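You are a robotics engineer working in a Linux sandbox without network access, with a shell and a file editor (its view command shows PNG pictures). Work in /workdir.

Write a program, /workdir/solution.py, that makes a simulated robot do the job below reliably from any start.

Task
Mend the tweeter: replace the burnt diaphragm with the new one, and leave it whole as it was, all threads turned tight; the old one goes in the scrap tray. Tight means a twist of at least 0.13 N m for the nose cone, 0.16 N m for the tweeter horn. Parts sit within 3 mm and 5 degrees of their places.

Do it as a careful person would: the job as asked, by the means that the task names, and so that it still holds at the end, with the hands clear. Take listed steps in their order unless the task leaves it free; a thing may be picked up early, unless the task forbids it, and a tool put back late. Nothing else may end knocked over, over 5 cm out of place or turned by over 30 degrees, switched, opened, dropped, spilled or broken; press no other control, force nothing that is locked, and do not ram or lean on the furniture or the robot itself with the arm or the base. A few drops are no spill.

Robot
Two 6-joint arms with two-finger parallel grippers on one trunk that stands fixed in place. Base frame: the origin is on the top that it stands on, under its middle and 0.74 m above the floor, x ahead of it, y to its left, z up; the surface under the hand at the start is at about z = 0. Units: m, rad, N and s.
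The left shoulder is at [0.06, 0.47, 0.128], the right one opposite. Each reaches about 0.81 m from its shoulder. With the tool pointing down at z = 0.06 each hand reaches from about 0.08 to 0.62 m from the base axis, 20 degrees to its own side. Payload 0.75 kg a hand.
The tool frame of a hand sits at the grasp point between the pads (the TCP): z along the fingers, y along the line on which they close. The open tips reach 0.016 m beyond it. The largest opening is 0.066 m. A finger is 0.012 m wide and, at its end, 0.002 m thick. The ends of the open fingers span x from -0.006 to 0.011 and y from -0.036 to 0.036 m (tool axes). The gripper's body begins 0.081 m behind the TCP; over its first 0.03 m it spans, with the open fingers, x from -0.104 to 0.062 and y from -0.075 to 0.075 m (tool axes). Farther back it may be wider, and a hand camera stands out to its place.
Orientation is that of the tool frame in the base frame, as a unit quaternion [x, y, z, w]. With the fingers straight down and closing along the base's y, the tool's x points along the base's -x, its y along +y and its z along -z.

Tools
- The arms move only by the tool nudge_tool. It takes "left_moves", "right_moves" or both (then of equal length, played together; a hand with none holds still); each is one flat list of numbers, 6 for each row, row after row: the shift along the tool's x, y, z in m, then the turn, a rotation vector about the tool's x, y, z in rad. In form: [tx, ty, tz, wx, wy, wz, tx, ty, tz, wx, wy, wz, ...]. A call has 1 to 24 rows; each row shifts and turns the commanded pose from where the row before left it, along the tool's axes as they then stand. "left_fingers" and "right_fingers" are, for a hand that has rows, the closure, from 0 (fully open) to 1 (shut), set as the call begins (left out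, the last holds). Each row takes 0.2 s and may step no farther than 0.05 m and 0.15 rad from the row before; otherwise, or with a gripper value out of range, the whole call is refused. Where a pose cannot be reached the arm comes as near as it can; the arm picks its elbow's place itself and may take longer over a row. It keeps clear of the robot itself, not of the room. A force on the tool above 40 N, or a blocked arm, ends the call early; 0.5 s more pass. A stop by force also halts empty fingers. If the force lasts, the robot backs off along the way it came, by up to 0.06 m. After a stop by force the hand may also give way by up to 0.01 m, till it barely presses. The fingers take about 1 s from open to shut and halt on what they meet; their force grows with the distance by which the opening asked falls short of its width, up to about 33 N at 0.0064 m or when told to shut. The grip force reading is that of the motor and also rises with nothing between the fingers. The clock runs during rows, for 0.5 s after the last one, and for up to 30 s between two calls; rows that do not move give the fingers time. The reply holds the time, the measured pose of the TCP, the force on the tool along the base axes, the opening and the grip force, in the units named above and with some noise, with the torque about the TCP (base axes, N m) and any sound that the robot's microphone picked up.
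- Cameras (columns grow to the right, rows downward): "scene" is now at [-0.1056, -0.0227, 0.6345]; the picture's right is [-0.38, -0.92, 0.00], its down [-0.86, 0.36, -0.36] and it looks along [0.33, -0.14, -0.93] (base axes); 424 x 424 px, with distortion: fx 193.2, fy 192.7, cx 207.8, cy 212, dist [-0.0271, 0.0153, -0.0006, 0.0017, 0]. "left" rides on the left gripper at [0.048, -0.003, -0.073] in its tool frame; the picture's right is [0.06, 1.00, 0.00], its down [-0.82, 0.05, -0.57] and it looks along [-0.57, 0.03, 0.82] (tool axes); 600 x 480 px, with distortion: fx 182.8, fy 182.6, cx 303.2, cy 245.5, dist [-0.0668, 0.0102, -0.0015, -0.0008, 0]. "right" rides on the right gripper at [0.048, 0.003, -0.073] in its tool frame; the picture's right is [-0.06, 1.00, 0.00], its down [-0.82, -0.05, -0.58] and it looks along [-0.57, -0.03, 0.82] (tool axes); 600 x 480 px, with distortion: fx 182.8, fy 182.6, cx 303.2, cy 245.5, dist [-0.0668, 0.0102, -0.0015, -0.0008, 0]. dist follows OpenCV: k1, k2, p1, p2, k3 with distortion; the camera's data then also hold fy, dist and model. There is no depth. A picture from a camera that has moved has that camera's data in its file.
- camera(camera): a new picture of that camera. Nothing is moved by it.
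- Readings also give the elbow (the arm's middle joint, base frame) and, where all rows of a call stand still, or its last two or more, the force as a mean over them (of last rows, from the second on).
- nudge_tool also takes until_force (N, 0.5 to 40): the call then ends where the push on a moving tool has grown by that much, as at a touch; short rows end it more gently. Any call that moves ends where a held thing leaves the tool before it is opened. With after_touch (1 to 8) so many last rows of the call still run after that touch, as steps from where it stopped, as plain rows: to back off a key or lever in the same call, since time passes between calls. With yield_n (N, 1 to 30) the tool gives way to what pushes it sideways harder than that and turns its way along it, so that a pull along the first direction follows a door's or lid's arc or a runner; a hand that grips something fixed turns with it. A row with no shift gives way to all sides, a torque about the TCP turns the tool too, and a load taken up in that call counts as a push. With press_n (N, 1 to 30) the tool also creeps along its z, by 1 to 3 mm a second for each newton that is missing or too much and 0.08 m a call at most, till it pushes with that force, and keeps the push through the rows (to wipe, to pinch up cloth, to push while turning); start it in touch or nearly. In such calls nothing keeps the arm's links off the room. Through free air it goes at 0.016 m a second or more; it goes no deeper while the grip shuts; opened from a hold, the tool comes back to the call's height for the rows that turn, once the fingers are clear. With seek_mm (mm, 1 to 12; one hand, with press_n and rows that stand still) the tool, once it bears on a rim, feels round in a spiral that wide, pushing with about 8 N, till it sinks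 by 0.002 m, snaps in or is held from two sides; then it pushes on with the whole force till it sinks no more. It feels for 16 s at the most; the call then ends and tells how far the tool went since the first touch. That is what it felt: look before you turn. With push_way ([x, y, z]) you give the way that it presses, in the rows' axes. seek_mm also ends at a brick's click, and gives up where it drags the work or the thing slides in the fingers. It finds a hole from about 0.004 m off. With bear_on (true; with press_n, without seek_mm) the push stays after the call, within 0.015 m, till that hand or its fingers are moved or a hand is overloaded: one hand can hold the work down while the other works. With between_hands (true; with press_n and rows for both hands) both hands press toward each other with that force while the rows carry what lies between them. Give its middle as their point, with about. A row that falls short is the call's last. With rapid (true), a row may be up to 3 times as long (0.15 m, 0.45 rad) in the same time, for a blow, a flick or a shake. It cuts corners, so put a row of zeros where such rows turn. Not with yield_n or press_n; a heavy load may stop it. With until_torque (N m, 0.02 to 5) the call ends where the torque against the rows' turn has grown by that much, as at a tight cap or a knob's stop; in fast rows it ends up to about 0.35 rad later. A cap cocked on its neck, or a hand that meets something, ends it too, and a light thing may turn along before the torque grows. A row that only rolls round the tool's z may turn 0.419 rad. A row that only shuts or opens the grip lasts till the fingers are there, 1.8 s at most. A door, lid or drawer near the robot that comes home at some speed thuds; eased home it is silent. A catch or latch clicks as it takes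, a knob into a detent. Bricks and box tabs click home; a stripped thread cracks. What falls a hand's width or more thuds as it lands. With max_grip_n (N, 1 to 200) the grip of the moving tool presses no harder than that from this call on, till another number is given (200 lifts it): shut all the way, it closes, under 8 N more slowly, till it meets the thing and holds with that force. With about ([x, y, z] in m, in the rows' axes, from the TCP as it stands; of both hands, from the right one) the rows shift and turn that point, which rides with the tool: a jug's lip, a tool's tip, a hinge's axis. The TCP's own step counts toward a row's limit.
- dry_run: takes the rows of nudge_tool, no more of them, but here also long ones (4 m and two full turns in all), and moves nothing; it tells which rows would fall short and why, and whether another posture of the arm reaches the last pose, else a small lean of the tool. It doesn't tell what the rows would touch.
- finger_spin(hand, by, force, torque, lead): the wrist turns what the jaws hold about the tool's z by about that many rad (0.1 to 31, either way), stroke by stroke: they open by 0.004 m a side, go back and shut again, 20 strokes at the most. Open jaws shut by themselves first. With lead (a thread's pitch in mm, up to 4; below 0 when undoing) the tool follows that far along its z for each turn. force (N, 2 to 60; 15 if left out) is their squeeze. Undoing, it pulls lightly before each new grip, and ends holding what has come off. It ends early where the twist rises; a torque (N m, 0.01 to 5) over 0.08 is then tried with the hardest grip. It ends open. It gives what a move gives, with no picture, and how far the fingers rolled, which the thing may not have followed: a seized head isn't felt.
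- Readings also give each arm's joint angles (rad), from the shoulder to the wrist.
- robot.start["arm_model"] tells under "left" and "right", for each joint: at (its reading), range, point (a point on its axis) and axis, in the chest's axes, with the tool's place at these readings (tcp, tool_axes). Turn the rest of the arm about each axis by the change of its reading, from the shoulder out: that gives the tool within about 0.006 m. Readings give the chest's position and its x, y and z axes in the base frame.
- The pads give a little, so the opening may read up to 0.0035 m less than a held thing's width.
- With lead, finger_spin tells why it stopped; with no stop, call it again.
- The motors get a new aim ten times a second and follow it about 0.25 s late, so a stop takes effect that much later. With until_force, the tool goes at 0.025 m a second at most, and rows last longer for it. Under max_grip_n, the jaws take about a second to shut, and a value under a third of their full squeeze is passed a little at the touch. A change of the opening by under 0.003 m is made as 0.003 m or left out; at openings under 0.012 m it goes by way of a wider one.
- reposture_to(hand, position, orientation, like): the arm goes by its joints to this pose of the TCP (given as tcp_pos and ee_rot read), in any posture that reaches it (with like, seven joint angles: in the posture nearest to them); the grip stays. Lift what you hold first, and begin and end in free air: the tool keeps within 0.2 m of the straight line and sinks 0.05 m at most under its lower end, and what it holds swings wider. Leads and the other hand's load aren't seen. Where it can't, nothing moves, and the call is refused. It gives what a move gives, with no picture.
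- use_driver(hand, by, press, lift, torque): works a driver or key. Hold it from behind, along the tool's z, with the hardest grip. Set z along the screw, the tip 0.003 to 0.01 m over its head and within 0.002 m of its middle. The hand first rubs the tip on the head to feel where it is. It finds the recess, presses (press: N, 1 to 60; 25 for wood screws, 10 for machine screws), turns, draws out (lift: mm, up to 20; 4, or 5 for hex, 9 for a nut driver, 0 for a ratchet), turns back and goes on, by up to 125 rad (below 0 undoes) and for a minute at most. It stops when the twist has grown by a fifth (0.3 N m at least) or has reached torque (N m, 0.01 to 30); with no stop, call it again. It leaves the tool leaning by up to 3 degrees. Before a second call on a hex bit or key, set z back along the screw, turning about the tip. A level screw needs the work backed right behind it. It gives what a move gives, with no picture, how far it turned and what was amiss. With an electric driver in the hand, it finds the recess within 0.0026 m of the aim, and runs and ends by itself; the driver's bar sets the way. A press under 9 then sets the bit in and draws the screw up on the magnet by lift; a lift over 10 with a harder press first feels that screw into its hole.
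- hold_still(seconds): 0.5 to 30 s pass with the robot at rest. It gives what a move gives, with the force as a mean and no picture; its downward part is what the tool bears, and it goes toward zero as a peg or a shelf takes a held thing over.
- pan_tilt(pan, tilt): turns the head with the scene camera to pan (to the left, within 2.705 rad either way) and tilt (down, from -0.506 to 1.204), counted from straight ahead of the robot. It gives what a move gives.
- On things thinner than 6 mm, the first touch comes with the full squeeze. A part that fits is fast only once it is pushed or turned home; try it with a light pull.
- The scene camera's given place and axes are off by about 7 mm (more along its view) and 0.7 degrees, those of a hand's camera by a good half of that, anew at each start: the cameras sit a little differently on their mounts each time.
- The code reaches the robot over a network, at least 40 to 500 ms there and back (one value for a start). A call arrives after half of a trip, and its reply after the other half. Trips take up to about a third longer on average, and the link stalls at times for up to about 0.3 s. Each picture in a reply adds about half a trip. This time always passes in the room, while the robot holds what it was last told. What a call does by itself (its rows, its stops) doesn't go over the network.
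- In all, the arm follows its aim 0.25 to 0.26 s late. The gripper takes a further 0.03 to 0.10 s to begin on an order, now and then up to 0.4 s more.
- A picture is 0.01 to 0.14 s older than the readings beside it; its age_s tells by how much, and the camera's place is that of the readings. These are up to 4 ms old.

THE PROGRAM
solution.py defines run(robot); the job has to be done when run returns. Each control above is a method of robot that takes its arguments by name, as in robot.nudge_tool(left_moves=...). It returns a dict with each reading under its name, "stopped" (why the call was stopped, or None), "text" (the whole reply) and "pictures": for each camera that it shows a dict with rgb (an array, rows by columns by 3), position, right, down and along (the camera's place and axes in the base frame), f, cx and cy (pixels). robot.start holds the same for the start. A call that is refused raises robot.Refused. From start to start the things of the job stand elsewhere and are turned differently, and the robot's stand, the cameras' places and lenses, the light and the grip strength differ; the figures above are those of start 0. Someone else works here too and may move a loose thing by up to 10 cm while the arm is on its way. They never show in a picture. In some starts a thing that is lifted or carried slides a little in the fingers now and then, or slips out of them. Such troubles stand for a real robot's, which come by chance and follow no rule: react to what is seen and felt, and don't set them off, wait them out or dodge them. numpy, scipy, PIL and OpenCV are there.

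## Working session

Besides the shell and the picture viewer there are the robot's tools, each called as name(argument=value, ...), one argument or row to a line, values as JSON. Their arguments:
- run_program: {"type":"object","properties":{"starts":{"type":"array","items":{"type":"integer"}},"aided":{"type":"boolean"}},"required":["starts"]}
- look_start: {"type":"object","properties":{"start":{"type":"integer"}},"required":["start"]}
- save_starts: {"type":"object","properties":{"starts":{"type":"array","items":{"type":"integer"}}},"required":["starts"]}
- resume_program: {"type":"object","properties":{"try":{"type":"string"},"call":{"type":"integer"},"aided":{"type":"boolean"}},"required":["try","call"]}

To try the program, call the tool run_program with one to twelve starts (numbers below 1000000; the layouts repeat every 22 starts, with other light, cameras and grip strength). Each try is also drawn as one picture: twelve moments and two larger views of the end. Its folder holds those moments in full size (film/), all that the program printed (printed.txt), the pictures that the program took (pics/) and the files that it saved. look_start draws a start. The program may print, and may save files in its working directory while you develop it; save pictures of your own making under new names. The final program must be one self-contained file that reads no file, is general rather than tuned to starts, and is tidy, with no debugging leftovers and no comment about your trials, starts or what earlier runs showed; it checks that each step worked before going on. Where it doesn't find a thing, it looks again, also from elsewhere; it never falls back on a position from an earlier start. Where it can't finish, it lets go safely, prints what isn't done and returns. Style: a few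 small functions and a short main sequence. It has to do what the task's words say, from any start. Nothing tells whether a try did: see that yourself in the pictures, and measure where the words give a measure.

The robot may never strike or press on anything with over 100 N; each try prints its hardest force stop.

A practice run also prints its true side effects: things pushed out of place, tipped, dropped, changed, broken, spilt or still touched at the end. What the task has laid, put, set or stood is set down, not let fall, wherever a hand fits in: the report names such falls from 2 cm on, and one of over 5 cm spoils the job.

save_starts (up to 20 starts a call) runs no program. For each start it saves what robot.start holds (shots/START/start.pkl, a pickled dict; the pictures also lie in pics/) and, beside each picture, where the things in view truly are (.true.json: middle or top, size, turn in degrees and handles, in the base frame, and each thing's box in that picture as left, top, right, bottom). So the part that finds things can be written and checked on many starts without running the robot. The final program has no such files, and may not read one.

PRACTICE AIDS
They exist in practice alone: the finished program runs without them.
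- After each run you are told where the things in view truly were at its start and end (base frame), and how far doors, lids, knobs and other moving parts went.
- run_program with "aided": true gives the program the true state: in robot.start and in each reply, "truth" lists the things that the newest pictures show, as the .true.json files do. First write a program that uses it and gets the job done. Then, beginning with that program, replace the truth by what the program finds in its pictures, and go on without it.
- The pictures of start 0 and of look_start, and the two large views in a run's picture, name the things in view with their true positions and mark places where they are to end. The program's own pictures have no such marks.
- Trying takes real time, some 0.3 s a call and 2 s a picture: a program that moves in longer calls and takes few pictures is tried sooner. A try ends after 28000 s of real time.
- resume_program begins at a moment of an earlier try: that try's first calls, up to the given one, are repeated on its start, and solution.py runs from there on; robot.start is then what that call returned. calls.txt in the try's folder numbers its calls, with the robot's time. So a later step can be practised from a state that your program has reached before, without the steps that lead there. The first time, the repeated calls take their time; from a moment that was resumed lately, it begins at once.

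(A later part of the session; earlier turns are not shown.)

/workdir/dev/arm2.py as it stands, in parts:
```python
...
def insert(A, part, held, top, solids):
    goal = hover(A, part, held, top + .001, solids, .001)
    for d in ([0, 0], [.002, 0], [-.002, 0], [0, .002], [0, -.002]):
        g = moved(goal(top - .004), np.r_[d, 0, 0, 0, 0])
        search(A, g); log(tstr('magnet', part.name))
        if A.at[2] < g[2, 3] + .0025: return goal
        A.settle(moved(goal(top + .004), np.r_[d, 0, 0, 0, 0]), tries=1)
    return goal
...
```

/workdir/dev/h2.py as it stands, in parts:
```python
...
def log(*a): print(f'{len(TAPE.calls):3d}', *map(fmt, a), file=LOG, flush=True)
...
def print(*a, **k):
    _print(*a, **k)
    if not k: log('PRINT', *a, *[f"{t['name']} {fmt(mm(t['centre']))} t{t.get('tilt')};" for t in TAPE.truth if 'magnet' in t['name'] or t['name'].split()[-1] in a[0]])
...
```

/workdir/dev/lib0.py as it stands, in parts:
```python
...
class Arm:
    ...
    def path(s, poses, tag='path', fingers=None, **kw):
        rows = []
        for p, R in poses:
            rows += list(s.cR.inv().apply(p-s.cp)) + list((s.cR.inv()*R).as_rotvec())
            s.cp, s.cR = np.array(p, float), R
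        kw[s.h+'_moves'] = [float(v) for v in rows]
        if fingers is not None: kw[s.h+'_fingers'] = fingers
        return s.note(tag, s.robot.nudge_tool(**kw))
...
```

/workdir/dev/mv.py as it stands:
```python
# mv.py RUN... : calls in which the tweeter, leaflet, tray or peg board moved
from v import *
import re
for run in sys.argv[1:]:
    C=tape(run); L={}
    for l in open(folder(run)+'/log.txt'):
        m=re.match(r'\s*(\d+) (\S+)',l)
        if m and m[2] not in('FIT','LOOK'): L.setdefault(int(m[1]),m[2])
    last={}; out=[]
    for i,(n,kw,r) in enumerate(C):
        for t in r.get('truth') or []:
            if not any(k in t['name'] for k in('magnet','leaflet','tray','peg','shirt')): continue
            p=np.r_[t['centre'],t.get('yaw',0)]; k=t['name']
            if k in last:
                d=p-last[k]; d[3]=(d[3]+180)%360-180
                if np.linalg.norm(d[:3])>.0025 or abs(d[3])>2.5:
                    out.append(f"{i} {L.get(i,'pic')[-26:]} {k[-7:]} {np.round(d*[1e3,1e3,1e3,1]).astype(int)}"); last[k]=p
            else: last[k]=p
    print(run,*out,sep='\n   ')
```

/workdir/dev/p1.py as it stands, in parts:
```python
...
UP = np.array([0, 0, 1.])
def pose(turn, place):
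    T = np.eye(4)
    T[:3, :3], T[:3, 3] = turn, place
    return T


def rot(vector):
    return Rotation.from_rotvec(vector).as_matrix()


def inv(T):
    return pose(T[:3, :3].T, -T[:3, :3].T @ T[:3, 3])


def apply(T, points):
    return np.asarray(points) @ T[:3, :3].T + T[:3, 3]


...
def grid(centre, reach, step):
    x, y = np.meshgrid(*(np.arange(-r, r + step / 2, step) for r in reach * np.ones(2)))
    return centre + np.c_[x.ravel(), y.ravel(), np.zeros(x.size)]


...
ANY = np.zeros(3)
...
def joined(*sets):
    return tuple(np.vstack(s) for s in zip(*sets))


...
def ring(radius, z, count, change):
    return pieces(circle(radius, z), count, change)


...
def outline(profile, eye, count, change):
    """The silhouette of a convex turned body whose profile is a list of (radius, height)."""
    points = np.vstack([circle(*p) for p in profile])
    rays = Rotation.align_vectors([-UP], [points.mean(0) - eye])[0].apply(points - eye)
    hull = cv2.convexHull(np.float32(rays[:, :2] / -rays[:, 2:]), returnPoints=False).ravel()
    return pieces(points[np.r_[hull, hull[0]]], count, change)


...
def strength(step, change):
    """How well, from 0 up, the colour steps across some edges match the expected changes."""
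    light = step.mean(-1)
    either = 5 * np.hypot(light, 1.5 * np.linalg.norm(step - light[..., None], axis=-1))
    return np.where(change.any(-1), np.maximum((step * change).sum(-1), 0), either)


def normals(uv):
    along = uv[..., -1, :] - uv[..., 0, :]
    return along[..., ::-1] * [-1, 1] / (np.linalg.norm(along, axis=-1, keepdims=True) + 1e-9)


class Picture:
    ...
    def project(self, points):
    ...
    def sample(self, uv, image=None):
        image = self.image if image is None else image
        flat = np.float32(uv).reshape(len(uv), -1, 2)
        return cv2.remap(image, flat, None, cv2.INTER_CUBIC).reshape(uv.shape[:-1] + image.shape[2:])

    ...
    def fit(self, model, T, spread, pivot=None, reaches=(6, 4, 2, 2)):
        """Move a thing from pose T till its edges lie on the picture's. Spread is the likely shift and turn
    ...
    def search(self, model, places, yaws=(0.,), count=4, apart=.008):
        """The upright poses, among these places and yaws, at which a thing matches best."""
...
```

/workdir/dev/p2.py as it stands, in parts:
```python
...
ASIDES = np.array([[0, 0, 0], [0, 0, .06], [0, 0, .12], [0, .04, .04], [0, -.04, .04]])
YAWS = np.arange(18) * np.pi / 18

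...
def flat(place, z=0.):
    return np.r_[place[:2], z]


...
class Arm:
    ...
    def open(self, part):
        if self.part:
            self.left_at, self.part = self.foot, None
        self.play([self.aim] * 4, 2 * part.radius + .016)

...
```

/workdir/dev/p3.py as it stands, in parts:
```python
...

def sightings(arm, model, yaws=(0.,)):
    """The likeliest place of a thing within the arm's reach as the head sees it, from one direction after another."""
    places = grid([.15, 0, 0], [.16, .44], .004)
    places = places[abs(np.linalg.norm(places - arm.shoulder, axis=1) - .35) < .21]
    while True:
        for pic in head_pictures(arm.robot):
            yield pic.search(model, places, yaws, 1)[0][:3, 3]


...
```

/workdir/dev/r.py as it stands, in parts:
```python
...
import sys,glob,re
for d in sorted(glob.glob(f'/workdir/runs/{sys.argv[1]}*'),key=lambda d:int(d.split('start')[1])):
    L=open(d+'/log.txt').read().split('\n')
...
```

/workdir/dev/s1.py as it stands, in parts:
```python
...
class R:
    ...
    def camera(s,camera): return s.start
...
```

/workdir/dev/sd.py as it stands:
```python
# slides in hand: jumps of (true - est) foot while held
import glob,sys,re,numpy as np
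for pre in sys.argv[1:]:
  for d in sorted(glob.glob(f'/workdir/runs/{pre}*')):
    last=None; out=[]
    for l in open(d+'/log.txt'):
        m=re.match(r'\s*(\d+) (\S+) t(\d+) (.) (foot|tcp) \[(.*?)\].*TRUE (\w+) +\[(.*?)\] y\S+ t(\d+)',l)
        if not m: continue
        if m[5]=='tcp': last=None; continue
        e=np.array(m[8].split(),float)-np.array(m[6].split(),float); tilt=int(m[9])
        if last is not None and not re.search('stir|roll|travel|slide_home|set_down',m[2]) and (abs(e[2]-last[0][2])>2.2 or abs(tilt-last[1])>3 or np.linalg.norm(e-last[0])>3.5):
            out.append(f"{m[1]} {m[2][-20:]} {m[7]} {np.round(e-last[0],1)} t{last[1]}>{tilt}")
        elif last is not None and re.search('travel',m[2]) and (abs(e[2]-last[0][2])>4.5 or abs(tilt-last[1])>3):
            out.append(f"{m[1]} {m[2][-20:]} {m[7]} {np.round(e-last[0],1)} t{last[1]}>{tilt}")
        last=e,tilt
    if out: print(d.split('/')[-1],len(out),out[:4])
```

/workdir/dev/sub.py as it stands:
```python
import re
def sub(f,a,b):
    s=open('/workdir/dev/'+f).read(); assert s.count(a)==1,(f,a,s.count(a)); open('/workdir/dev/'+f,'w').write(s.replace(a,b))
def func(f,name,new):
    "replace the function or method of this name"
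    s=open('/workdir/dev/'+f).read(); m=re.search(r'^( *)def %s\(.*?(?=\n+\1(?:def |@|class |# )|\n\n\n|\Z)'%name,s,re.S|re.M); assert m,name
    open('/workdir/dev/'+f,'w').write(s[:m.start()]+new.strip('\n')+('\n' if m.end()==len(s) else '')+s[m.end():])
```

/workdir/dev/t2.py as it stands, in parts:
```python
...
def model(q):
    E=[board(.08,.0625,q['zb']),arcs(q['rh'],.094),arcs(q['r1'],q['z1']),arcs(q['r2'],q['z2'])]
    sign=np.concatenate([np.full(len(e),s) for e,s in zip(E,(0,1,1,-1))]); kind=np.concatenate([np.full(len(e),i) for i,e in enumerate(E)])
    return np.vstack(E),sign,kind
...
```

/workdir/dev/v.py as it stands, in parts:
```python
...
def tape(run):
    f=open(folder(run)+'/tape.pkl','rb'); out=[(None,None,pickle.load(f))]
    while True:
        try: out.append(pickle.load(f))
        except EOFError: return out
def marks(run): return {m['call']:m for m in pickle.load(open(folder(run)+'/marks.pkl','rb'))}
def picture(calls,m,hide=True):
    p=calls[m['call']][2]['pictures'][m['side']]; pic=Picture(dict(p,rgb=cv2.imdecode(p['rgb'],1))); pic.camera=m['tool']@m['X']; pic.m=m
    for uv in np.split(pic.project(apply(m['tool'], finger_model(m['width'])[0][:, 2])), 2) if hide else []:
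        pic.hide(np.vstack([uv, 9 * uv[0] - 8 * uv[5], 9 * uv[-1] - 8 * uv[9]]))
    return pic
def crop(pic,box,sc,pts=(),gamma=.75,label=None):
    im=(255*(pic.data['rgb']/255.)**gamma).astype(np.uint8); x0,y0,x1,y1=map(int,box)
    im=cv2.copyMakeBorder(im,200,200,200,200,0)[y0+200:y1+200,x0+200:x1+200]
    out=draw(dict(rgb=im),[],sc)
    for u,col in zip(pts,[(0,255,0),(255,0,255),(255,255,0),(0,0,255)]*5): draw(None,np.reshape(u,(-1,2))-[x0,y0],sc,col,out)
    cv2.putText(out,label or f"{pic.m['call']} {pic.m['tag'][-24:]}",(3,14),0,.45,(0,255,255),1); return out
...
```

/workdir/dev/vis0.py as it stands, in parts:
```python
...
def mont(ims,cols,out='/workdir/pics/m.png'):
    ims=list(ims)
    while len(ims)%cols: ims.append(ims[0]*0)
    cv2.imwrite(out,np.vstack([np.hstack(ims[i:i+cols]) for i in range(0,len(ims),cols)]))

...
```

```bash
cd /workdir; cat > dev/ev.py <<'EOF'
# ev.py RUN before after : log lines round each PRINT Trouble
import sys,re,glob
L=[l.rstrip() for l in open(glob.glob(f'/workdir/runs/{sys.argv[1]}')[0]+'/log.txt') if 'FIT' not in l and 'LOOK' not in l]
def short(l):
    l=re.sub(r' lag \[.*?\]| my\S+|; the commanded.*|stopped in | \(right hand\)','',l); l=re.sub(r'^\s*(\d+) \S*?(\w+/\w+) t',r'\1 \2 t',l); return l[:190]
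if sys.argv[2]=='-r':
    for l in L:
        if l.split() and l.split()[0].isdigit() and int(sys.argv[3])<=int(l.split()[0])<=int(sys.argv[4]): print(short(l))
else:
  for i,l in enumerate(L):
    if 'PRINT Trouble' in l and ('slipped' in l or 'force' in l): print(*map(short,L[i-int(sys.argv[2]):i+1+int(sys.argv[3])]),sep='\n'); print()
EOF
for s in 64 70 71 83 75; do echo == $s; python3 dev/ev.py 026_start$s 4 2; done
```

```text
== 64
92 regrip/open t204 r tcp [-3.7 -0.9 85.8] tilt [-0.1 -0.5] q6 -2.845 F [-1.7 -3.3 -5.3] Tz -0.08 w 35.6 0.1 TRUE nose [0 0 69] y252 t0
93 regrip/roll t208 r tcp [-0.5 0 86.6] tilt [0.4 -0.2] q6 2.836 F [0.2 1.3 -2] Tz 0.09 w 35.6 0 TRUE nose [0 0 69] y239 t0
95 grip_on_tweeter/grip t210 r tcp [2.2 0.8 86.6] tilt [0.6 0.2] q6 2.841 F [2.5 4 0.1] Tz 0.04 w 16.2 33 TRUE nose [0 0 69] y240 t0
96 unscrew/roll t212 r foot [-15.1 0.6 69.5] tilt [-0.8 -0.5] q6 0.969 F [0.2 3.6 0.6] Tz 0.07 w 0 26.1 TRUE nose [0 0 69] y224 t0 STOP row 6: the held thing left the tool
 96 PRINT Trouble with the nose cone: it has slipped out of the fingers. tweeter magnet [166 -27 37] t0; nose cone [166 -27 85] t0;
97 let_go/open t214 r tcp [-16.7 1.2 87.5] tilt [-0.8 -0.4] q6 0.969 F [1 2.5 -0.2] Tz 0.02 w 36 0 TRUE nose [0 0 69] y228 t0
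98 let_go/travel t216 r tcp [-15 -1.2 122.6] tilt [-0.2 -1.1] q6 1.492 F [0.4 1.9 -2.7] Tz 0.06 w 36 0.1 TRUE nose [0 0 69] y228 t0

== 70
133 take_off/glide t318 r foot [-0.1 -0.4 76.2] tilt [-0.1 -0.4] q6 1.518 F [-1.2 -0.7 -4.1] Tz -0.06 w 13.9 33 TRUE bush [-1 -1 76.5] y351 t2
134 take_off/glide t320 r foot [1 1 88.7] tilt [0.2 0.2] q6 1.517 F [-0.4 0.1 -3.3] Tz -0.03 w 13.9 33.5 TRUE bush [0 0 88.5] y352 t2
136 take_off/roll t321 r foot [0.6 1.5 91.1] tilt [0.4 0.6] q6 1.403 F [-0.5 2.2 -3.3] Tz -0.08 w 13.9 33 TRUE bush [0 1 90.5] y358 t2
137 park/travel t327 r foot [129.5 -413.7 128.1] tilt [-0.4 1.3] q6 0.068 F [-1.4 0.6 1.1] Tz -0.11 w 0 23.7 TRUE bush [116 -389 0.5] y8 t0 STOP row 24: the held thing left the tool
137 PRINT Trouble with the bush: it has slipped out of the fingers. tweeter magnet [150 -14 37] t0; brass bush [266 -403 6] t0;
138 let_go/open t329 r tcp [129.6 -414.1 150.6] tilt [-0.4 1.5] q6 0.066 F [1.2 1.3 0.8] Tz 0.04 w 31.9 0.1 TRUE bush [116 -389 0.5] y8 t0
139 let_go/travel t330 r tcp [130 -414.6 150.9] tilt [0.1 0.3] q6 0.087 F [-1.1 -1 1.2] Tz 0 w 31.9 0 TRUE bush [116 -389 0.5] y8 t0

400 enter/settle t1016 r foot [1.3 -0.3 102.9] tilt [0.3 0] q6 -2.847 F [-0.3 -2.1 -3.5] Tz 0.07 w 54.5 32.1 TRUE horn [2 2 82] y213 t1
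401 enter/settle t1020 r foot [0.6 1.8 102.9] tilt [0.4 0.3] q6 -2.845 F [1.4 7.7 -0.7] Tz 0.03 w 54.5 32.3 TRUE horn [2 4 82] y213 t2
402 enter/settle t1024 r foot [0.6 -0.7 102.2] tilt [-0.2 0] q6 -2.85 F [0.2 2.3 -2.8] Tz 0.04 w 54.5 32.8 TRUE horn [2 2 81] y213 t1
404 enter/glide t1026 r foot [0.7 0.1 84.8] tilt [0.1 0.4] q6 -2.845 F [0.8 -0.8 1.1] Tz 0.07 w 13.3 0.1 TRUE horn [3 4 46] y212 t4 STOP row 8: the held thing left the tool
404 PRINT Trouble with the horn: it has slipped out of the fingers. tweeter magnet [146 -23 37] t0; tweeter horn [149 -19 73] t4;
405 let_go/open t1029 r tcp [1.2 -0.4 126.7] tilt [0.1 0] q6 -2.843 F [0.3 -3.9 -1] Tz -0.01 w 65.5 0.2 TRUE horn [3 4 46] y212 t4
406 let_go/travel t1030 r tcp [0.4 -2.5 127.8] tilt [-0.1 -0.7] q6 -3.056 F [-0.9 -3.7 -2.6] Tz -0.09 w 65.5 0 TRUE horn [3 4 46] y212 t4  NOTE right hand out of reach, approached as far as 

== 71
441 pick_up/glide t1060 r tcp [289.6 -264 44.4] tilt [0.1 0.3] q6 -0.005 F [1.7 0.3 3.5] Tz 0.1 w 66 0 TRUE nose [0 0 66] y14 t0
442 grip_loose/grip t1062 r tcp [289.6 -263.9 44.2] tilt [0.1 0.3] q6 -0.005 F [1.6 -0.9 5.8] Tz 0.04 w 55.6 33 TRUE nose [0 0 66] y14 t0
443 pick_up/glide t1064 r foot [288.3 -264.1 19.3] tilt [-0.2 0.1] q6 -0.005 F [0.4 0.4 -5.3] Tz 0.04 w 55.6 32.9 TRUE horn [287 -263 17] y1 t0
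444 approach/travel t1066 r foot [272.2 -271.9 129.1] tilt [-0.2 0.1] q6 -0.005 F [-0.4 0.1 0.2] Tz -0.02 w 0 26.1 TRUE horn [328 -327 1] y297 t90 STOP row 5: the held thing left the tool
444 PRINT Trouble with the horn: it has slipped out of the fingers. tweeter magnet [197 3 37] t0; tweeter horn [525 -324 28] t90;
445 let_go/open t1069 r tcp [273.1 -271.6 171.4] tilt [-0.2 0.1] q6 -0.005 F [0.2 -0.3 0.3] Tz -0.03 w 65.5 0.1 TRUE horn [328 -327 1] y297 t90
446 let_go/travel t1070 r tcp [274.4 -271.6 170.8] tilt [0.2 0.2] q6 -0.003 F [5.7 1.5 1.7] Tz 0.03 w 65.5 0.1 TRUE horn [328 -327 1] y297 t90

== 83
377 pick_up/glide t871 r tcp [135.1 -347 43.3] tilt [-0.2 -0.1] q6 -0.003 F [1.4 -0.5 2.5] Tz 0.02 w 65.8 0.1 TRUE nose [0 0 66] y202 t0
378 grip_loose/grip t872 r tcp [135 -347.3 43] tilt [-0.1 -0.3] q6 -0.002 F [-0.1 -1.2 3.7] Tz 0.05 w 54.7 33 TRUE nose [0 0 66] y202 t0
379 pick_up/glide t875 r foot [133.5 -347.8 21.4] tilt [-0.2 -0.3] q6 -0.003 F [0.5 -0.6 -5.9] Tz -0.04 w 54.7 33.2 TRUE horn [134 -350 20] y357 t0
380 approach/travel t877 r foot [131 -348.5 121.9] tilt [-0.7 -0.4] q6 -0.01 F [1.1 -0.7 0.4] Tz 0 w 0 17.9 TRUE horn [134 -361 0] y357 t0 STOP row 5: the held thing left the tool
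380 PRINT Trouble with the horn: it has slipped out of the fingers. tweeter magnet [197 -19 37] t0; tweeter horn [331 -380 27] t0;
381 let_go/open t879 r tcp [131.6 -348.3 162.8] tilt [-0.8 -0.5] q6 -0.01 F [0.6 -0.2 0.6] Tz 0.06 w 66 0 TRUE horn [134 -361 0] y357 t0
382 let_go/travel t880 r tcp [133.1 -346.9 162.2] tilt [-0.3 0.1] q6 -0.003 F [5.4 1.2 1.3] Tz 0.08 w 66 0.1 TRUE horn [134 -361 0] y357 t0

== 75
254 WRONG bush [27.3 -74.2 0]
255 pick_up/open t535 r tcp [2.1 1.6 106.7] tilt [-0.6 0.3] q6 1.89 F [-0.8 -0.7 -2] Tz 0.04 w 32.3 0 TRUE new  [0 0 40.5] y252 t0
256 viewpoints/travel t541 r tcp [127.8 -359.2 128.8] tilt [-0.5 1] q6 -0.026 F [4.5 -0.2 1.1] Tz 0.04 w 32.3 0.1 TRUE new  [0 0 40.5] y252 t0
257 viewpoints/travel t543 r tcp [112.8 -508.9 121.6] tilt [-0.8 1.7] q6 -0.031 F [4.4 -3.6 -0.3] Tz -0.06 w 32.3 0.2 TRUE new  [0 0 40.5] y252 t0 STOP row 9: the force on the tool passed it
257 PRINT Trouble with the bush: row 9: the force on the tool passed its limit at 40 N (the readings are from after the stop)
258 let_go/open t544 r tcp [112.5 -508.8 121.6] tilt [-0.9 1.7] q6 -0.031 F [3.8 -2.7 0.5] Tz -0.07 w 32.3 0.1 TRUE new  [0 0 40.5] y252 t0  NOTE stops so far: 1, the hardest at 40 N
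259 let_go/travel t546 r tcp [110.4 -509.7 128.7] tilt [-0.1 0.5] q6 -0.03 F [3.8 -3.3 0.5] Tz 0.05 w 32.3 0 TRUE new  [0 0 40.5] y252 t0  NOTE stops so far: 1, the hardest at 40 N
```

```bash
cd /workdir && python3 dev/ev.py 026_start70 -r 392 410 | cut -c1-150; echo; python3 dev/ev.py 025_start59 -r 338 350 | cut -c1-150; echo;  python3 dev/sd.py 026 | cut -c1-250; python3 dev/mv.py 026_start75 | cut -c1-100
```

```text
392 grip_loose/settle t994 r tcp [158.3 -331.1 41.9] tilt [-0.2 0] q6 0.112 F [-0.8 0.3 -0.9] Tz 0.02 w 66.1 0 TRUE nose [0 0 66] y90 t0
393 grip_loose/grip t996 r tcp [158.6 -330.9 42] tilt [-0.1 0.1] q6 0.115 F [1.5 1 0.1] Tz 0.07 w 54.8 32.6 TRUE nose [0 0 66] y90 t0
394 pick_up/glide t998 r foot [160 -329.6 19.3] tilt [-0.1 0.1] q6 0.113 F [0.1 -0.1 0.7] Tz -0.02 w 54.8 32.6 TRUE horn [159 -327 1] y354 t0
395 approach/travel t1003 r foot [22.7 -24.2 125.1] tilt [0.7 -0.8] q6 1.578 F [-1.8 -7.6 -5.1] Tz -0.06 w 54.5 31.6 TRUE horn [18 -23 103] y317 t1
396 approach/travel t1005 r foot [2.3 1.1 121.4] tilt [0.8 -0.5] q6 1.564 F [-0.9 -2 -0.6] Tz -0.1 w 54.5 32 TRUE horn [-2 2 100] y321 t1
397 travel/settle t1008 r foot [0.9 -1.8 113.5] tilt [0.5 -1.7] q6 1.564 F [0.7 1.5 -1.7] Tz 0.01 w 54.5 32.4 TRUE horn [-3 -1 92] y321 t2
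398 approach/roll t1012 r foot [1.1 -1.1 113.7] tilt [0.8 -1.3] q6 -2.833 F [0.6 5.4 -0.6] Tz -0.1 w 54.5 32.4 TRUE horn [1 2 92] y213 t2
400 enter/settle t1016 r foot [1.3 -0.3 102.9] tilt [0.3 0] q6 -2.847 F [-0.3 -2.1 -3.5] Tz 0.07 w 54.5 32.1 TRUE horn [2 2 82] y213 t1
401 enter/settle t1020 r foot [0.6 1.8 102.9] tilt [0.4 0.3] q6 -2.845 F [1.4 7.7 -0.7] Tz 0.03 w 54.5 32.3 TRUE horn [2 4 82] y213 t2
402 enter/settle t1024 r foot [0.6 -0.7 102.2] tilt [-0.2 0] q6 -2.85 F [0.2 2.3 -2.8] Tz 0.04 w 54.5 32.8 TRUE horn [2 2 81] y213 t1
404 enter/glide t1026 r foot [0.7 0.1 84.8] tilt [0.1 0.4] q6 -2.845 F [0.8 -0.8 1.1] Tz 0.07 w 13.3 0.1 TRUE horn [3 4 46] y212 t4 STOP row 8: the he
404 PRINT Trouble with the horn: it has slipped out of the fingers. tweeter magnet [146 -23 37] t0; tweeter horn [149 -19 73] t4;
405 let_go/open t1029 r tcp [1.2 -0.4 126.7] tilt [0.1 0] q6 -2.843 F [0.3 -3.9 -1] Tz -0.01 w 65.5 0.2 TRUE horn [3 4 46] y212 t4
406 let_go/travel t1030 r tcp [0.4 -2.5 127.8] tilt [-0.1 -0.7] q6 -3.056 F [-0.9 -3.7 -2.6] Tz -0.09 w 65.5 0 TRUE horn [3 4 46] y212 t4  NOTE right 
407 travel/settle t1034 r tcp [-1.5 2.4 131.1] tilt [0.3 0.3] q6 -3.06 F [-0.3 -0.2 -1.4] Tz -0.02 w 65.5 0 TRUE horn [3 4 46] y212 t4
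408 approach/travel t1035 r tcp [-1.5 2.4 131.2] tilt [0.3 0.3] q6 -3.06 F [0.4 2.8 0.6] Tz 0.05 w 65.5 0.1 TRUE horn [3 4 46] y212 t4  NOTE right han
409 travel/settle t1039 r tcp [-2.5 -0.2 134.9] tilt [0.2 -0.3] q6 -3.058 F [-0.3 -4.5 -1.2] Tz -0.04 w 65.5 0.1 TRUE horn [3 4 46] y212 t4
410   RISE horn None TRUE horn [3 4 46] y212 t4
410 WRONG horn [-24.2 -96.7 0]

338 pick_up/glide t794 r tcp [269.1 -281.2 44.1] tilt [0 0.1] q6 -0.056 F [1.8 0.9 2.6] Tz -0.01 w 66.1 0 TRUE nose [0 0 66] y271 t0
339 grip_loose/grip t796 r tcp [268.6 -280.8 43.8] tilt [0 0.2] q6 -0.059 F [3 2.6 5.4] Tz 0.02 w 54.6 32.7 TRUE nose [0 0 66] y271 t0
340 pick_up/glide t798 r foot [267.7 -281 21.3] tilt [-0.2 0.1] q6 -0.059 F [0.6 -0.5 -5.8] Tz 0.03 w 54.6 32.8 TRUE horn [268 -283 19] y3 t0
341 approach/travel t803 r foot [93.5 -59.4 127.8] tilt [0.8 -0.5] q6 1.477 F [-1.7 -7.1 -4.6] Tz 0.06 w 54.6 32.2 TRUE horn [94 -61 120] y318 t3
342 approach/travel t805 r foot [3 -1 123.5] tilt [1.2 -0.3] q6 1.573 F [0.7 1.6 0.6] Tz 0.03 w 54.6 32.4 TRUE horn [3 -1 116] y326 t3
343 travel/settle t808 r foot [0.7 -2.6 114.8] tilt [1 -1.2] q6 1.576 F [0.1 1.9 -1.9] Tz 0 w 54.6 31.7 TRUE horn [1 -2 107] y326 t3
344 approach/roll t812 r foot [2.3 -2.3 115] tilt [1.1 -1.2] q6 -2.834 F [0.3 2.6 -2.2] Tz -0.08 w 54.6 31.8 TRUE horn [1 -3 105] y219 t5
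346 enter/settle t816 r foot [0.9 -0.5 102.7] tilt [0.2 -0.2] q6 -2.845 F [0.5 0.4 -2.7] Tz 0.01 w 54.6 32.2 TRUE horn [0 -2 93] y219 t5
347 enter/settle t819 r foot [0.5 0.3 103.8] tilt [0.1 0.4] q6 -2.848 F [0.5 3.3 -2.5] Tz -0.01 w 54.6 32.1 TRUE horn [-1 -1 95] y219 t5
348 enter/settle t823 r foot [-1 0.1 104] tilt [-0.2 0] q6 -2.841 F [0.3 1.8 -1.4] Tz 0 w 54.6 31.9 TRUE horn [-2 -1 94] y219 t5
350 enter/glide t825 r foot [-0.5 1.9 75.3] tilt [0 0.2] q6 -2.845 F [-0.2 1.4 1.5] Tz -0.08 w 54.6 32.4 TRUE horn [-2 1 66] y219 t5

026_start70 2 ['137 move/park/travel bush [ -12.9   25.2 -127. ] t2>0', '404 put_on/enter/glide horn [  0.9   1.2 -17.6] t1>4']
026_start71 1 ['444 t_on/approach/travel horn [  57.1  -56.2 -125.8] t0>90']
026_start75 1 ['107 screw/comes_up/glide nose [ 0.  -2.2  2.6] t0>1']
026_start83 2 ['267 ick_up/pick_up/glide bush [ 1.1  0.1 19.3] t1>1', '380 t_on/approach/travel horn [   2.5  -10.3 -120.5] t0>0']
026_start75
   82 take_off/unscrew/roll  magnet [-3 -2  0  2]
   83 unscrew/regrip/open  magnet [ 5 -4  0  0]
   88 unscrew/regrip/open  magnet [ 0 -3  0  0]
   89 unscrew/regrip/roll  magnet [-15  14   0 -16]
   94 take_off/unscrew/roll  magnet [ 9 -4  0  0]
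   103 unscrew/comes_up/glide  magnet [ 0 -3  0 -1]
   105 unscrew/comes_up/glide  magnet [-1 -5  2 -1]
   108 unscrew/regrip/open  magnet [-2 -3 -2 -1]
   327 put_on/enter/settle  magnet [ 0 -5  0  0]
   337 put_on/run_down/roll  magnet [-1 -3  0 -1]
   343 put_on/run_down/roll  magnet [ 2 -4  0 -3]
   369 put_on/tighten/roll  magnet [ 0 -2  0 -3]
   370 put_on/tighten/roll  magnet [ 1 -1  0 -3]
   410 put_on/run_down/roll  magnet [-3 -4  0 -6]
```

```bash
cd /workdir
python3 dev/v.py 026_start71 | tr ')' '\n' | tail -17 | tr '\n' ' '; python3 dev/v.py 025_start58 | tr ')' '\n' | tail -21 | tr '\n' ' '; python3 - <<'EOF'
import sys; sys.path.insert(0,'dev')
from v import *
ims=[]
for run,lo in ('026_start71',445),('025_start58',59):
    M=marks(run); C=tape(run); ks=[k for k in M if k>lo]
    for k in (ks[:6] if '71' in run else ks[:4]+ks[5:7]+ks[-6:]):
        t=next((t for t in C[k][2].get('truth',[]) if 'horn' in t['name']),None)
        if not t: continue
        pic=picture(C,M[k]); uv=np.round(pic.project(np.array([t['centre']]))[0])
        ims.append(crop(pic,(uv[0]-75,uv[1]-75,uv[0]+75,uv[1]+75),2,gamma=1,label=f"{run[-2:]} {k} t{t['tilt']} h{M[k]['tool'][2,3]:.2f}"))
print(t); mont(ims,6)
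EOF
```

```text
, (440, 'pick_up/pick_up/close_in' , (451, 'pick_up/pick_up/close_in' , (454, 'pick_up/pick_up/close_in' , (457, 'pick_up/pick_up/close_in' , (460, 'pick_up/pick_up/close_in' , (463, 'pick_up/pick_up/close_in' , (470, 'pick_up/pick_up/close_in' , (473, 'pick_up/pick_up/close_in' , (476, 'pick_up/pick_up/close_in' , (479, 'pick_up/pick_up/close_in' , (482, 'pick_up/pick_up/close_in' , (489, 'pick_up/pick_up/close_in' , (492, 'pick_up/pick_up/close_in' , (495, 'pick_up/pick_up/close_in' , (498, 'pick_up/pick_up/close_in' , (501, 'pick_up/pick_up/close_in' ] , (75, 'move/take_again/pick_up' , (78, 'move/take_again/pick_up' , (81, 'move/take_again/pick_up' , (85, 'move/take_again/pick_up' , (88, 'move/take_again/pick_up' , (95, 'move/take_again/pick_up' , (98, 'move/take_again/pick_up' , (101, 'move/take_again/pick_up' , (104, 'move/take_again/pick_up' , (108, 'move/take_again/pick_up' , (111, 'move/take_again/pick_up' , (115, 'move/take_again/pick_up' , (126, 'move/take_again/pick_up' , (129, 'move/take_again/pick_up' , (132, 'move/take_again/pick_up' , (135, 'move/take_again/pick_up' , (138, 'move/take_again/pick_up' , (141, 'move/take_again/pick_up' , (144, 'move/take_again/pick_up' , (146, 'move/take_again/pick_up' ] Traceback (most recent call last):
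  File "<stdin>", line 10, in <module>
  File "/workdir/dev/v.py", line 21, in crop
    out=draw(dict(rgb=im),[],sc)
  File "/workdir/dev/vis0.py", line 25, in draw
    if im is None: im=cv2.resize(np.ascontiguousarray(pic['rgb'][...,::-1]),None,fx=sc,fy=sc,interpolation=cv2.INTER_CUBIC)
                      ~~~~~~~~~~^^^^^^^^^^^^^^^^^^^^^^^^^^^^^^^^^^^^^^^^^^^^^^^^^^^^^^^^^^^^^^^^^^^^^^^^^^^^^^^^^^^^^^^^^^^
cv2.error: OpenCV(4.12.0) /io/opencv/modules/imgproc/src/resize.cpp:4208: error: (-215:Assertion failed) !ssize.empty() in function 'resize'
```

View /workdir/pics/m.png

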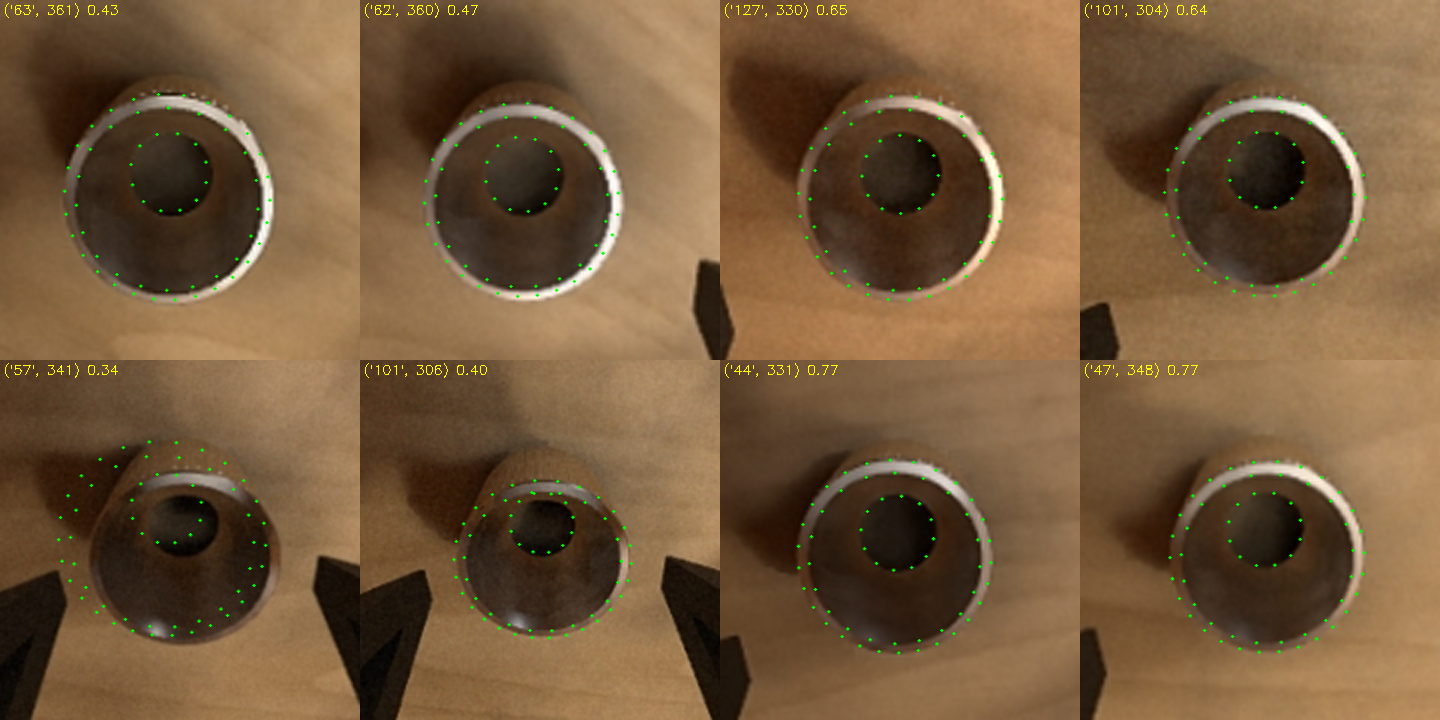

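```bash
cd /workdir && python3 - <<'EOF'
import sys; sys.path.insert(0,'dev')
from v import *
ims=[]
for run,lo in ('026_start71',445),('025_start58',59):
    M=marks(run); C=tape(run); ks=[k for k in M if k>lo]
    for k in (ks[:6] if '71' in run else ks[:5]+ks[6:8]+ks[-6:]):
        t=next((t for t in C[k][2].get('truth',[]) if 'horn' in t['name']),None)
        if not t: continue
        pic=picture(C,M[k]); uv=np.round(pic.project(np.array([t['centre']]))[0])
        if not(0<uv[0]<600 and 0<uv[1]<480): continue
        ims.append(crop(pic,(uv[0]-75,uv[1]-75,uv[0]+75,uv[1]+75),2,gamma=1,label=f"{run[-2:]} {k} t{t['tilt']} h{M[k]['tool'][2,3]:.2f}"))
print(t); mont(ims,6)
m=C[0][2]['arm_model']['right']; print({k:np.round(v,3).tolist() for k,v in m.items()})
EOF
```

```text
{'name': 'tweeter horn', 'centre': [0.338, -0.142, 0.028], 'size': [0.056, 0.056, 0.054], 'yaw': 10.0, 'tilt': 90, 'foot_top_z': [-0.005, 0.06]}Traceback (most recent call last):
  File "<stdin>", line 13, in <module>
    return _wrapfunc(a, 'round', decimals=decimals, out=out)
    return _wrapit(obj, method, *args, **kwds)
    result = getattr(arr, method)(*args, **kwds)
numpy._core._exceptions._UFuncOutputCastingError: Cannot cast ufunc 'multiply' output from dtype('float64') to dtype('bool') with casting rule 'same_kind'
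```

View /workdir/pics/m.png

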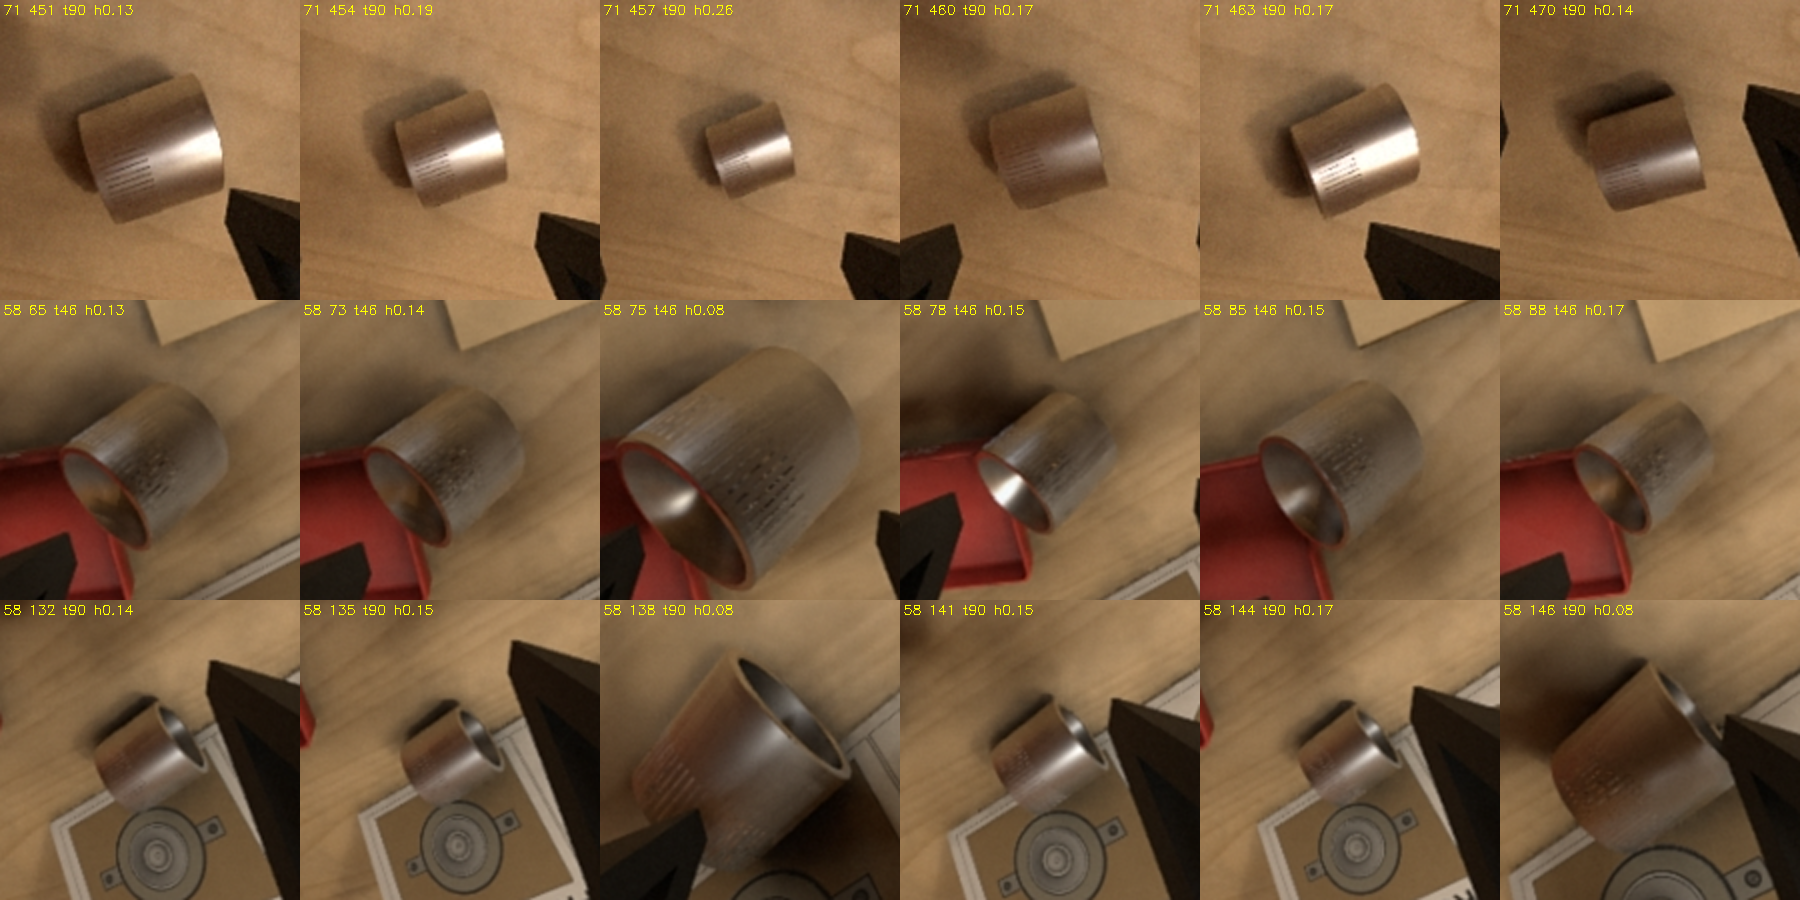

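```bash
cd /workdir && python3 - <<'EOF'
import sys; sys.path.insert(0,'dev')
from v import *
C=tape('026_start71'); m=C[0][2]['arm_model']['right']
for k,v in m.items(): print(k,v)
EOF
```

```text
at [0.88802, 0.18064, 0.0, 1.36904, 0.0007, 1.61391, 0.88052]
range [[-3.05433, 3.05433], [-1.81514, 1.22173], [0.0, 0.0], [0.03491, 3.10669], [-3.05433, 3.05433], [-1.8326, 2.19911], [-3.05433, 3.05433]]
point [[0.06, -0.47, -0.048], [0.06, -0.47, 0.0], [0.06, -0.47, 0.0], [0.131, -0.3827, 0.2845], [0.2571, -0.2276, 0.2887], [0.3202, -0.15, 0.2908], [0.3187, -0.1518, 0.186]]
axis [[0.0, 0.0, 1.0], [-0.7758, 0.631, 0.0], [0.0, 0.0, 0.0], [-0.7758, 0.631, 0.0], [0.6308, 0.7756, 0.0211], [-0.7758, 0.631, 0.0007], [-0.0144, -0.0167, -0.9998]]
slides [False, False, False, False, False, False, False]
tcp [0.3174, -0.1534, 0.0911]
tool_axes [[-0.9999, -0.0066, 0.0137], [-0.0068, 0.9998, -0.0166], [-0.0136, -0.0167, -0.9998]]
```

```bash
cd /workdir/dev && python3 - <<'EOF'
from sub import *
func('p1.py','search','''    def search(self, model, places, turns=(np.eye(3),), count=4, apart=.008):
        """The poses, among these places and turns, at which a thing matches best."""
        scores = np.zeros((len(turns), len(places)))
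        for score, turn in zip(scores, turns):
            edges, change = model(apply(inv(pose(turn, places.mean(0))), self.camera[:3, 3]))
            for some in np.array_split(np.arange(len(places)), len(places) // 2000 + 1):
                uv = self.project(edges[:, 1::2] @ turn.T + places[some, None, None])
                middle, normal = uv.mean(-2), normals(uv)
                step = (self.sample(middle + normal) - self.sample(middle - normal)) / 2
                score[some] = np.mean(np.tanh(strength(step, change)) * self.sample(middle, self.clear), 1)
        best = []
        for _ in range(count):
            turn, i = np.unravel_index(np.argmax(scores), scores.shape)
            best.append(pose(turns[turn], places[i]))
            scores[:, np.linalg.norm(places - places[i], axis=1) < apart] = -1
        return best
''')
sub('p2.py','YAWS = np.arange(18) * np.pi / 18','YAWS = [rot(i * np.pi / 18 * UP) for i in range(18)]')
sub('p3.py','def sightings(arm, model, yaws=(0.,)):','def sightings(arm, model, turns=YAWS[:1]):')
sub('p3.py','pic.search(model, places, yaws, 1)','pic.search(model, places, turns, 1)')
EOF
cat > f1.py <<'EOF'
from v import *
import time
def fallen_horn_model(eye):
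    edges = outline([(.028, -.027), (.028, .027)], eye, 40, ANY)
    end = np.sign(eye[2]) * .027
    return joined(edges, ring(.024, end, 20, ANY)) if abs(eye[2]) > .045 else edges
ATT=[rot(a*UP)@rot([0,t,0]) for t,n,full in((np.pi/2,18,1),(1.15,18,2),(.75,14,2),(.35,8,2)) for a in np.arange(n)*np.pi*full/n]
def cands(pic,near,reach):
    guesses=[T for tile in grid(flat(near,.03),reach,.04) for T in pic.search(fallen_horn_model,grid(tile,.02,.004),ATT,2)]
    return sorted((pic.fit(fallen_horn_model,T,[.005]*3+[.2,.2,.001],None,(6,4,3,2,2)) for T in guesses),key=lambda f:-f[1])
if __name__=='__main__':
  ims=[]
  run,ks=[('026_start71',[451,454,457,460,463,470,438,344,300]),('025_start58',[65,73,78,85,88,132,135,141,144])][int(sys.argv[1])]
  M=marks(run); C=tape(run)
  for k in ks:
    if k not in M: k=min(M,key=lambda j:abs(j-k)+99*('close_in' not in M[j]['tag'] or M[j]['tool'][2,3]<.085))
    t=next((t for t in C[k][2].get('truth',[]) if 'horn' in t['name']),None); pic=picture(C,M[k]); t0=time.time()
    F=cands(pic,M[k]['tool'][:3,3],.12); c=np.array(t['centre']) if t else np.ones(3)
    good=[f for f in F if np.linalg.norm(f[0][:3,3]-c)<.02]; bad=[f for f in F if np.linalg.norm(f[0][:3,3]-c)>=.02]
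    d=lambda f:f"{f[1]:.2f} err {np.round((f[0][:3,3]-c)*1e3).astype(int)} tilt {np.degrees(np.arccos(abs(f[0][2,2]))):.0f} az {np.degrees(np.arctan2(f[0][1,2],f[0][0,2]))%180:.0f}"
    print(run,k,t and t['tilt'],f'{time.time()-t0:.0f}s','GOOD',*map(d,good[:2]),'BAD',d(bad[0]),flush=True)
    ims.append(crop(pic,(100,0,500,300),1.5,[pic.project(apply(f[0],fallen_horn_model(apply(inv(f[0]),pic.camera[:3,3]))[0][:,2])) for f in (good[:1]+bad[:1])],gamma=1))
  mont(ims,3); import os; os.rename('/workdir/pics/m.png',f'/workdir/pics/m{sys.argv[1]}.png')
EOF
python3 f1.py 0 > /tmp/a1 2>&1 & sleep 8; python3 f1.py 1; wait; cat /tmp/a1
```

```text
025_start58 65 46 10s GOOD 0.64 err [ 6 -7 -2] tilt 43 az 86 0.64 err [ 6 -7 -2] tilt 43 az 86 BAD 0.84 err [113  98 -10] tilt 59 az 1
025_start58 73 46 10s GOOD 0.65 err [ 5 -7 -2] tilt 43 az 85 0.65 err [ 5 -7 -2] tilt 43 az 85 BAD 0.87 err [134 114  -8] tilt 54 az 7
025_start58 78 46 10s GOOD 0.66 err [ 6 -7 -3] tilt 45 az 88 0.65 err [ 6 -7 -3] tilt 45 az 88 BAD 0.69 err [133 123  -9] tilt 52 az 6
025_start58 85 46 11s GOOD 0.68 err [ 4 -8 -1] tilt 45 az 87 BAD 0.93 err [-51  58  -6] tilt 83 az 167
025_start58 88 46 10s GOOD 0.59 err [ 5 -7 -2] tilt 42 az 87 0.59 err [ 5 -7 -2] tilt 42 az 87 BAD 0.85 err [145 114 -10] tilt 56 az 9
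025_start58 132 90 11s GOOD 0.74 err [ 7 -4 -3] tilt 89 az 101 0.74 err [ 7 -4 -3] tilt 88 az 101 BAD 0.68 err [-176   67    4] tilt 86 az 77
025_start58 135 90 10s GOOD 0.75 err [ 9 -4 -5] tilt 89 az 101 0.47 err [  7 -13  -8] tilt 68 az 161 BAD 0.64 err [-65 143  15] tilt 50 az 9
025_start58 141 90 11s GOOD 0.76 err [ 5 -4 -2] tilt 88 az 101 0.57 err [ 5 -5 -7] tilt 89 az 103 BAD 0.91 err [-174   66    6] tilt 83 az 167
025_start58 144 90 10s GOOD 0.78 err [ 7 -4 -3] tilt 88 az 101 0.77 err [ 6 -4 -3] tilt 88 az 101 BAD 0.87 err [ 23 119   2] tilt 56 az 9
026_start71 451 90 10s GOOD 0.95 err [1 1 0] tilt 90 az 122 0.47 err [-1 -9  6] tilt 79 az 147 BAD 0.54 err [93 77  4] tilt 44 az 179
026_start71 454 90 10s GOOD 0.92 err [ 1  1 -1] tilt 90 az 122 0.45 err [ -9  -2 -12] tilt 21 az 74 BAD 0.68 err [129  90  -5] tilt 49 az 3
026_start71 457 90 10s GOOD 0.93 err [ 2  1 -2] tilt 90 az 122 0.55 err [-9 -8 -8] tilt 12 az 7 BAD 0.70 err [127 100   5] tilt 54 az 4
026_start71 460 90 10s GOOD 0.90 err [ 0  1 -1] tilt 88 az 122 0.66 err [  0 -10   5] tilt 71 az 137 BAD 0.65 err [115 142   2] tilt 46 az 3
026_start71 463 90 10s GOOD 0.84 err [ 2  2 -1] tilt 90 az 121 0.84 err [ 2  2 -1] tilt 90 az 121 BAD 0.74 err [124  41   3] tilt 47 az 2
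026_start71 470 90 10s GOOD 0.92 err [ 1 -1  1] tilt 90 az 122 0.66 err [ -2 -10   0] tilt 74 az 118 BAD 0.68 err [-76  97   2] tilt 46 az 89
026_start71 436 0 10s GOOD 0.59 err [12  6 -4] tilt 28 az 11 0.48 err [ 4 -3 -3] tilt 10 az 126 BAD 0.65 err [101 -19  16] tilt 58 az 170
026_start71 344 0 10s GOOD BAD 0.52 err [-270  261   10] tilt 86 az 11
026_start71 300 0 11s GOOD BAD 0.76 err [-177  251    4] tilt 50 az 52
```

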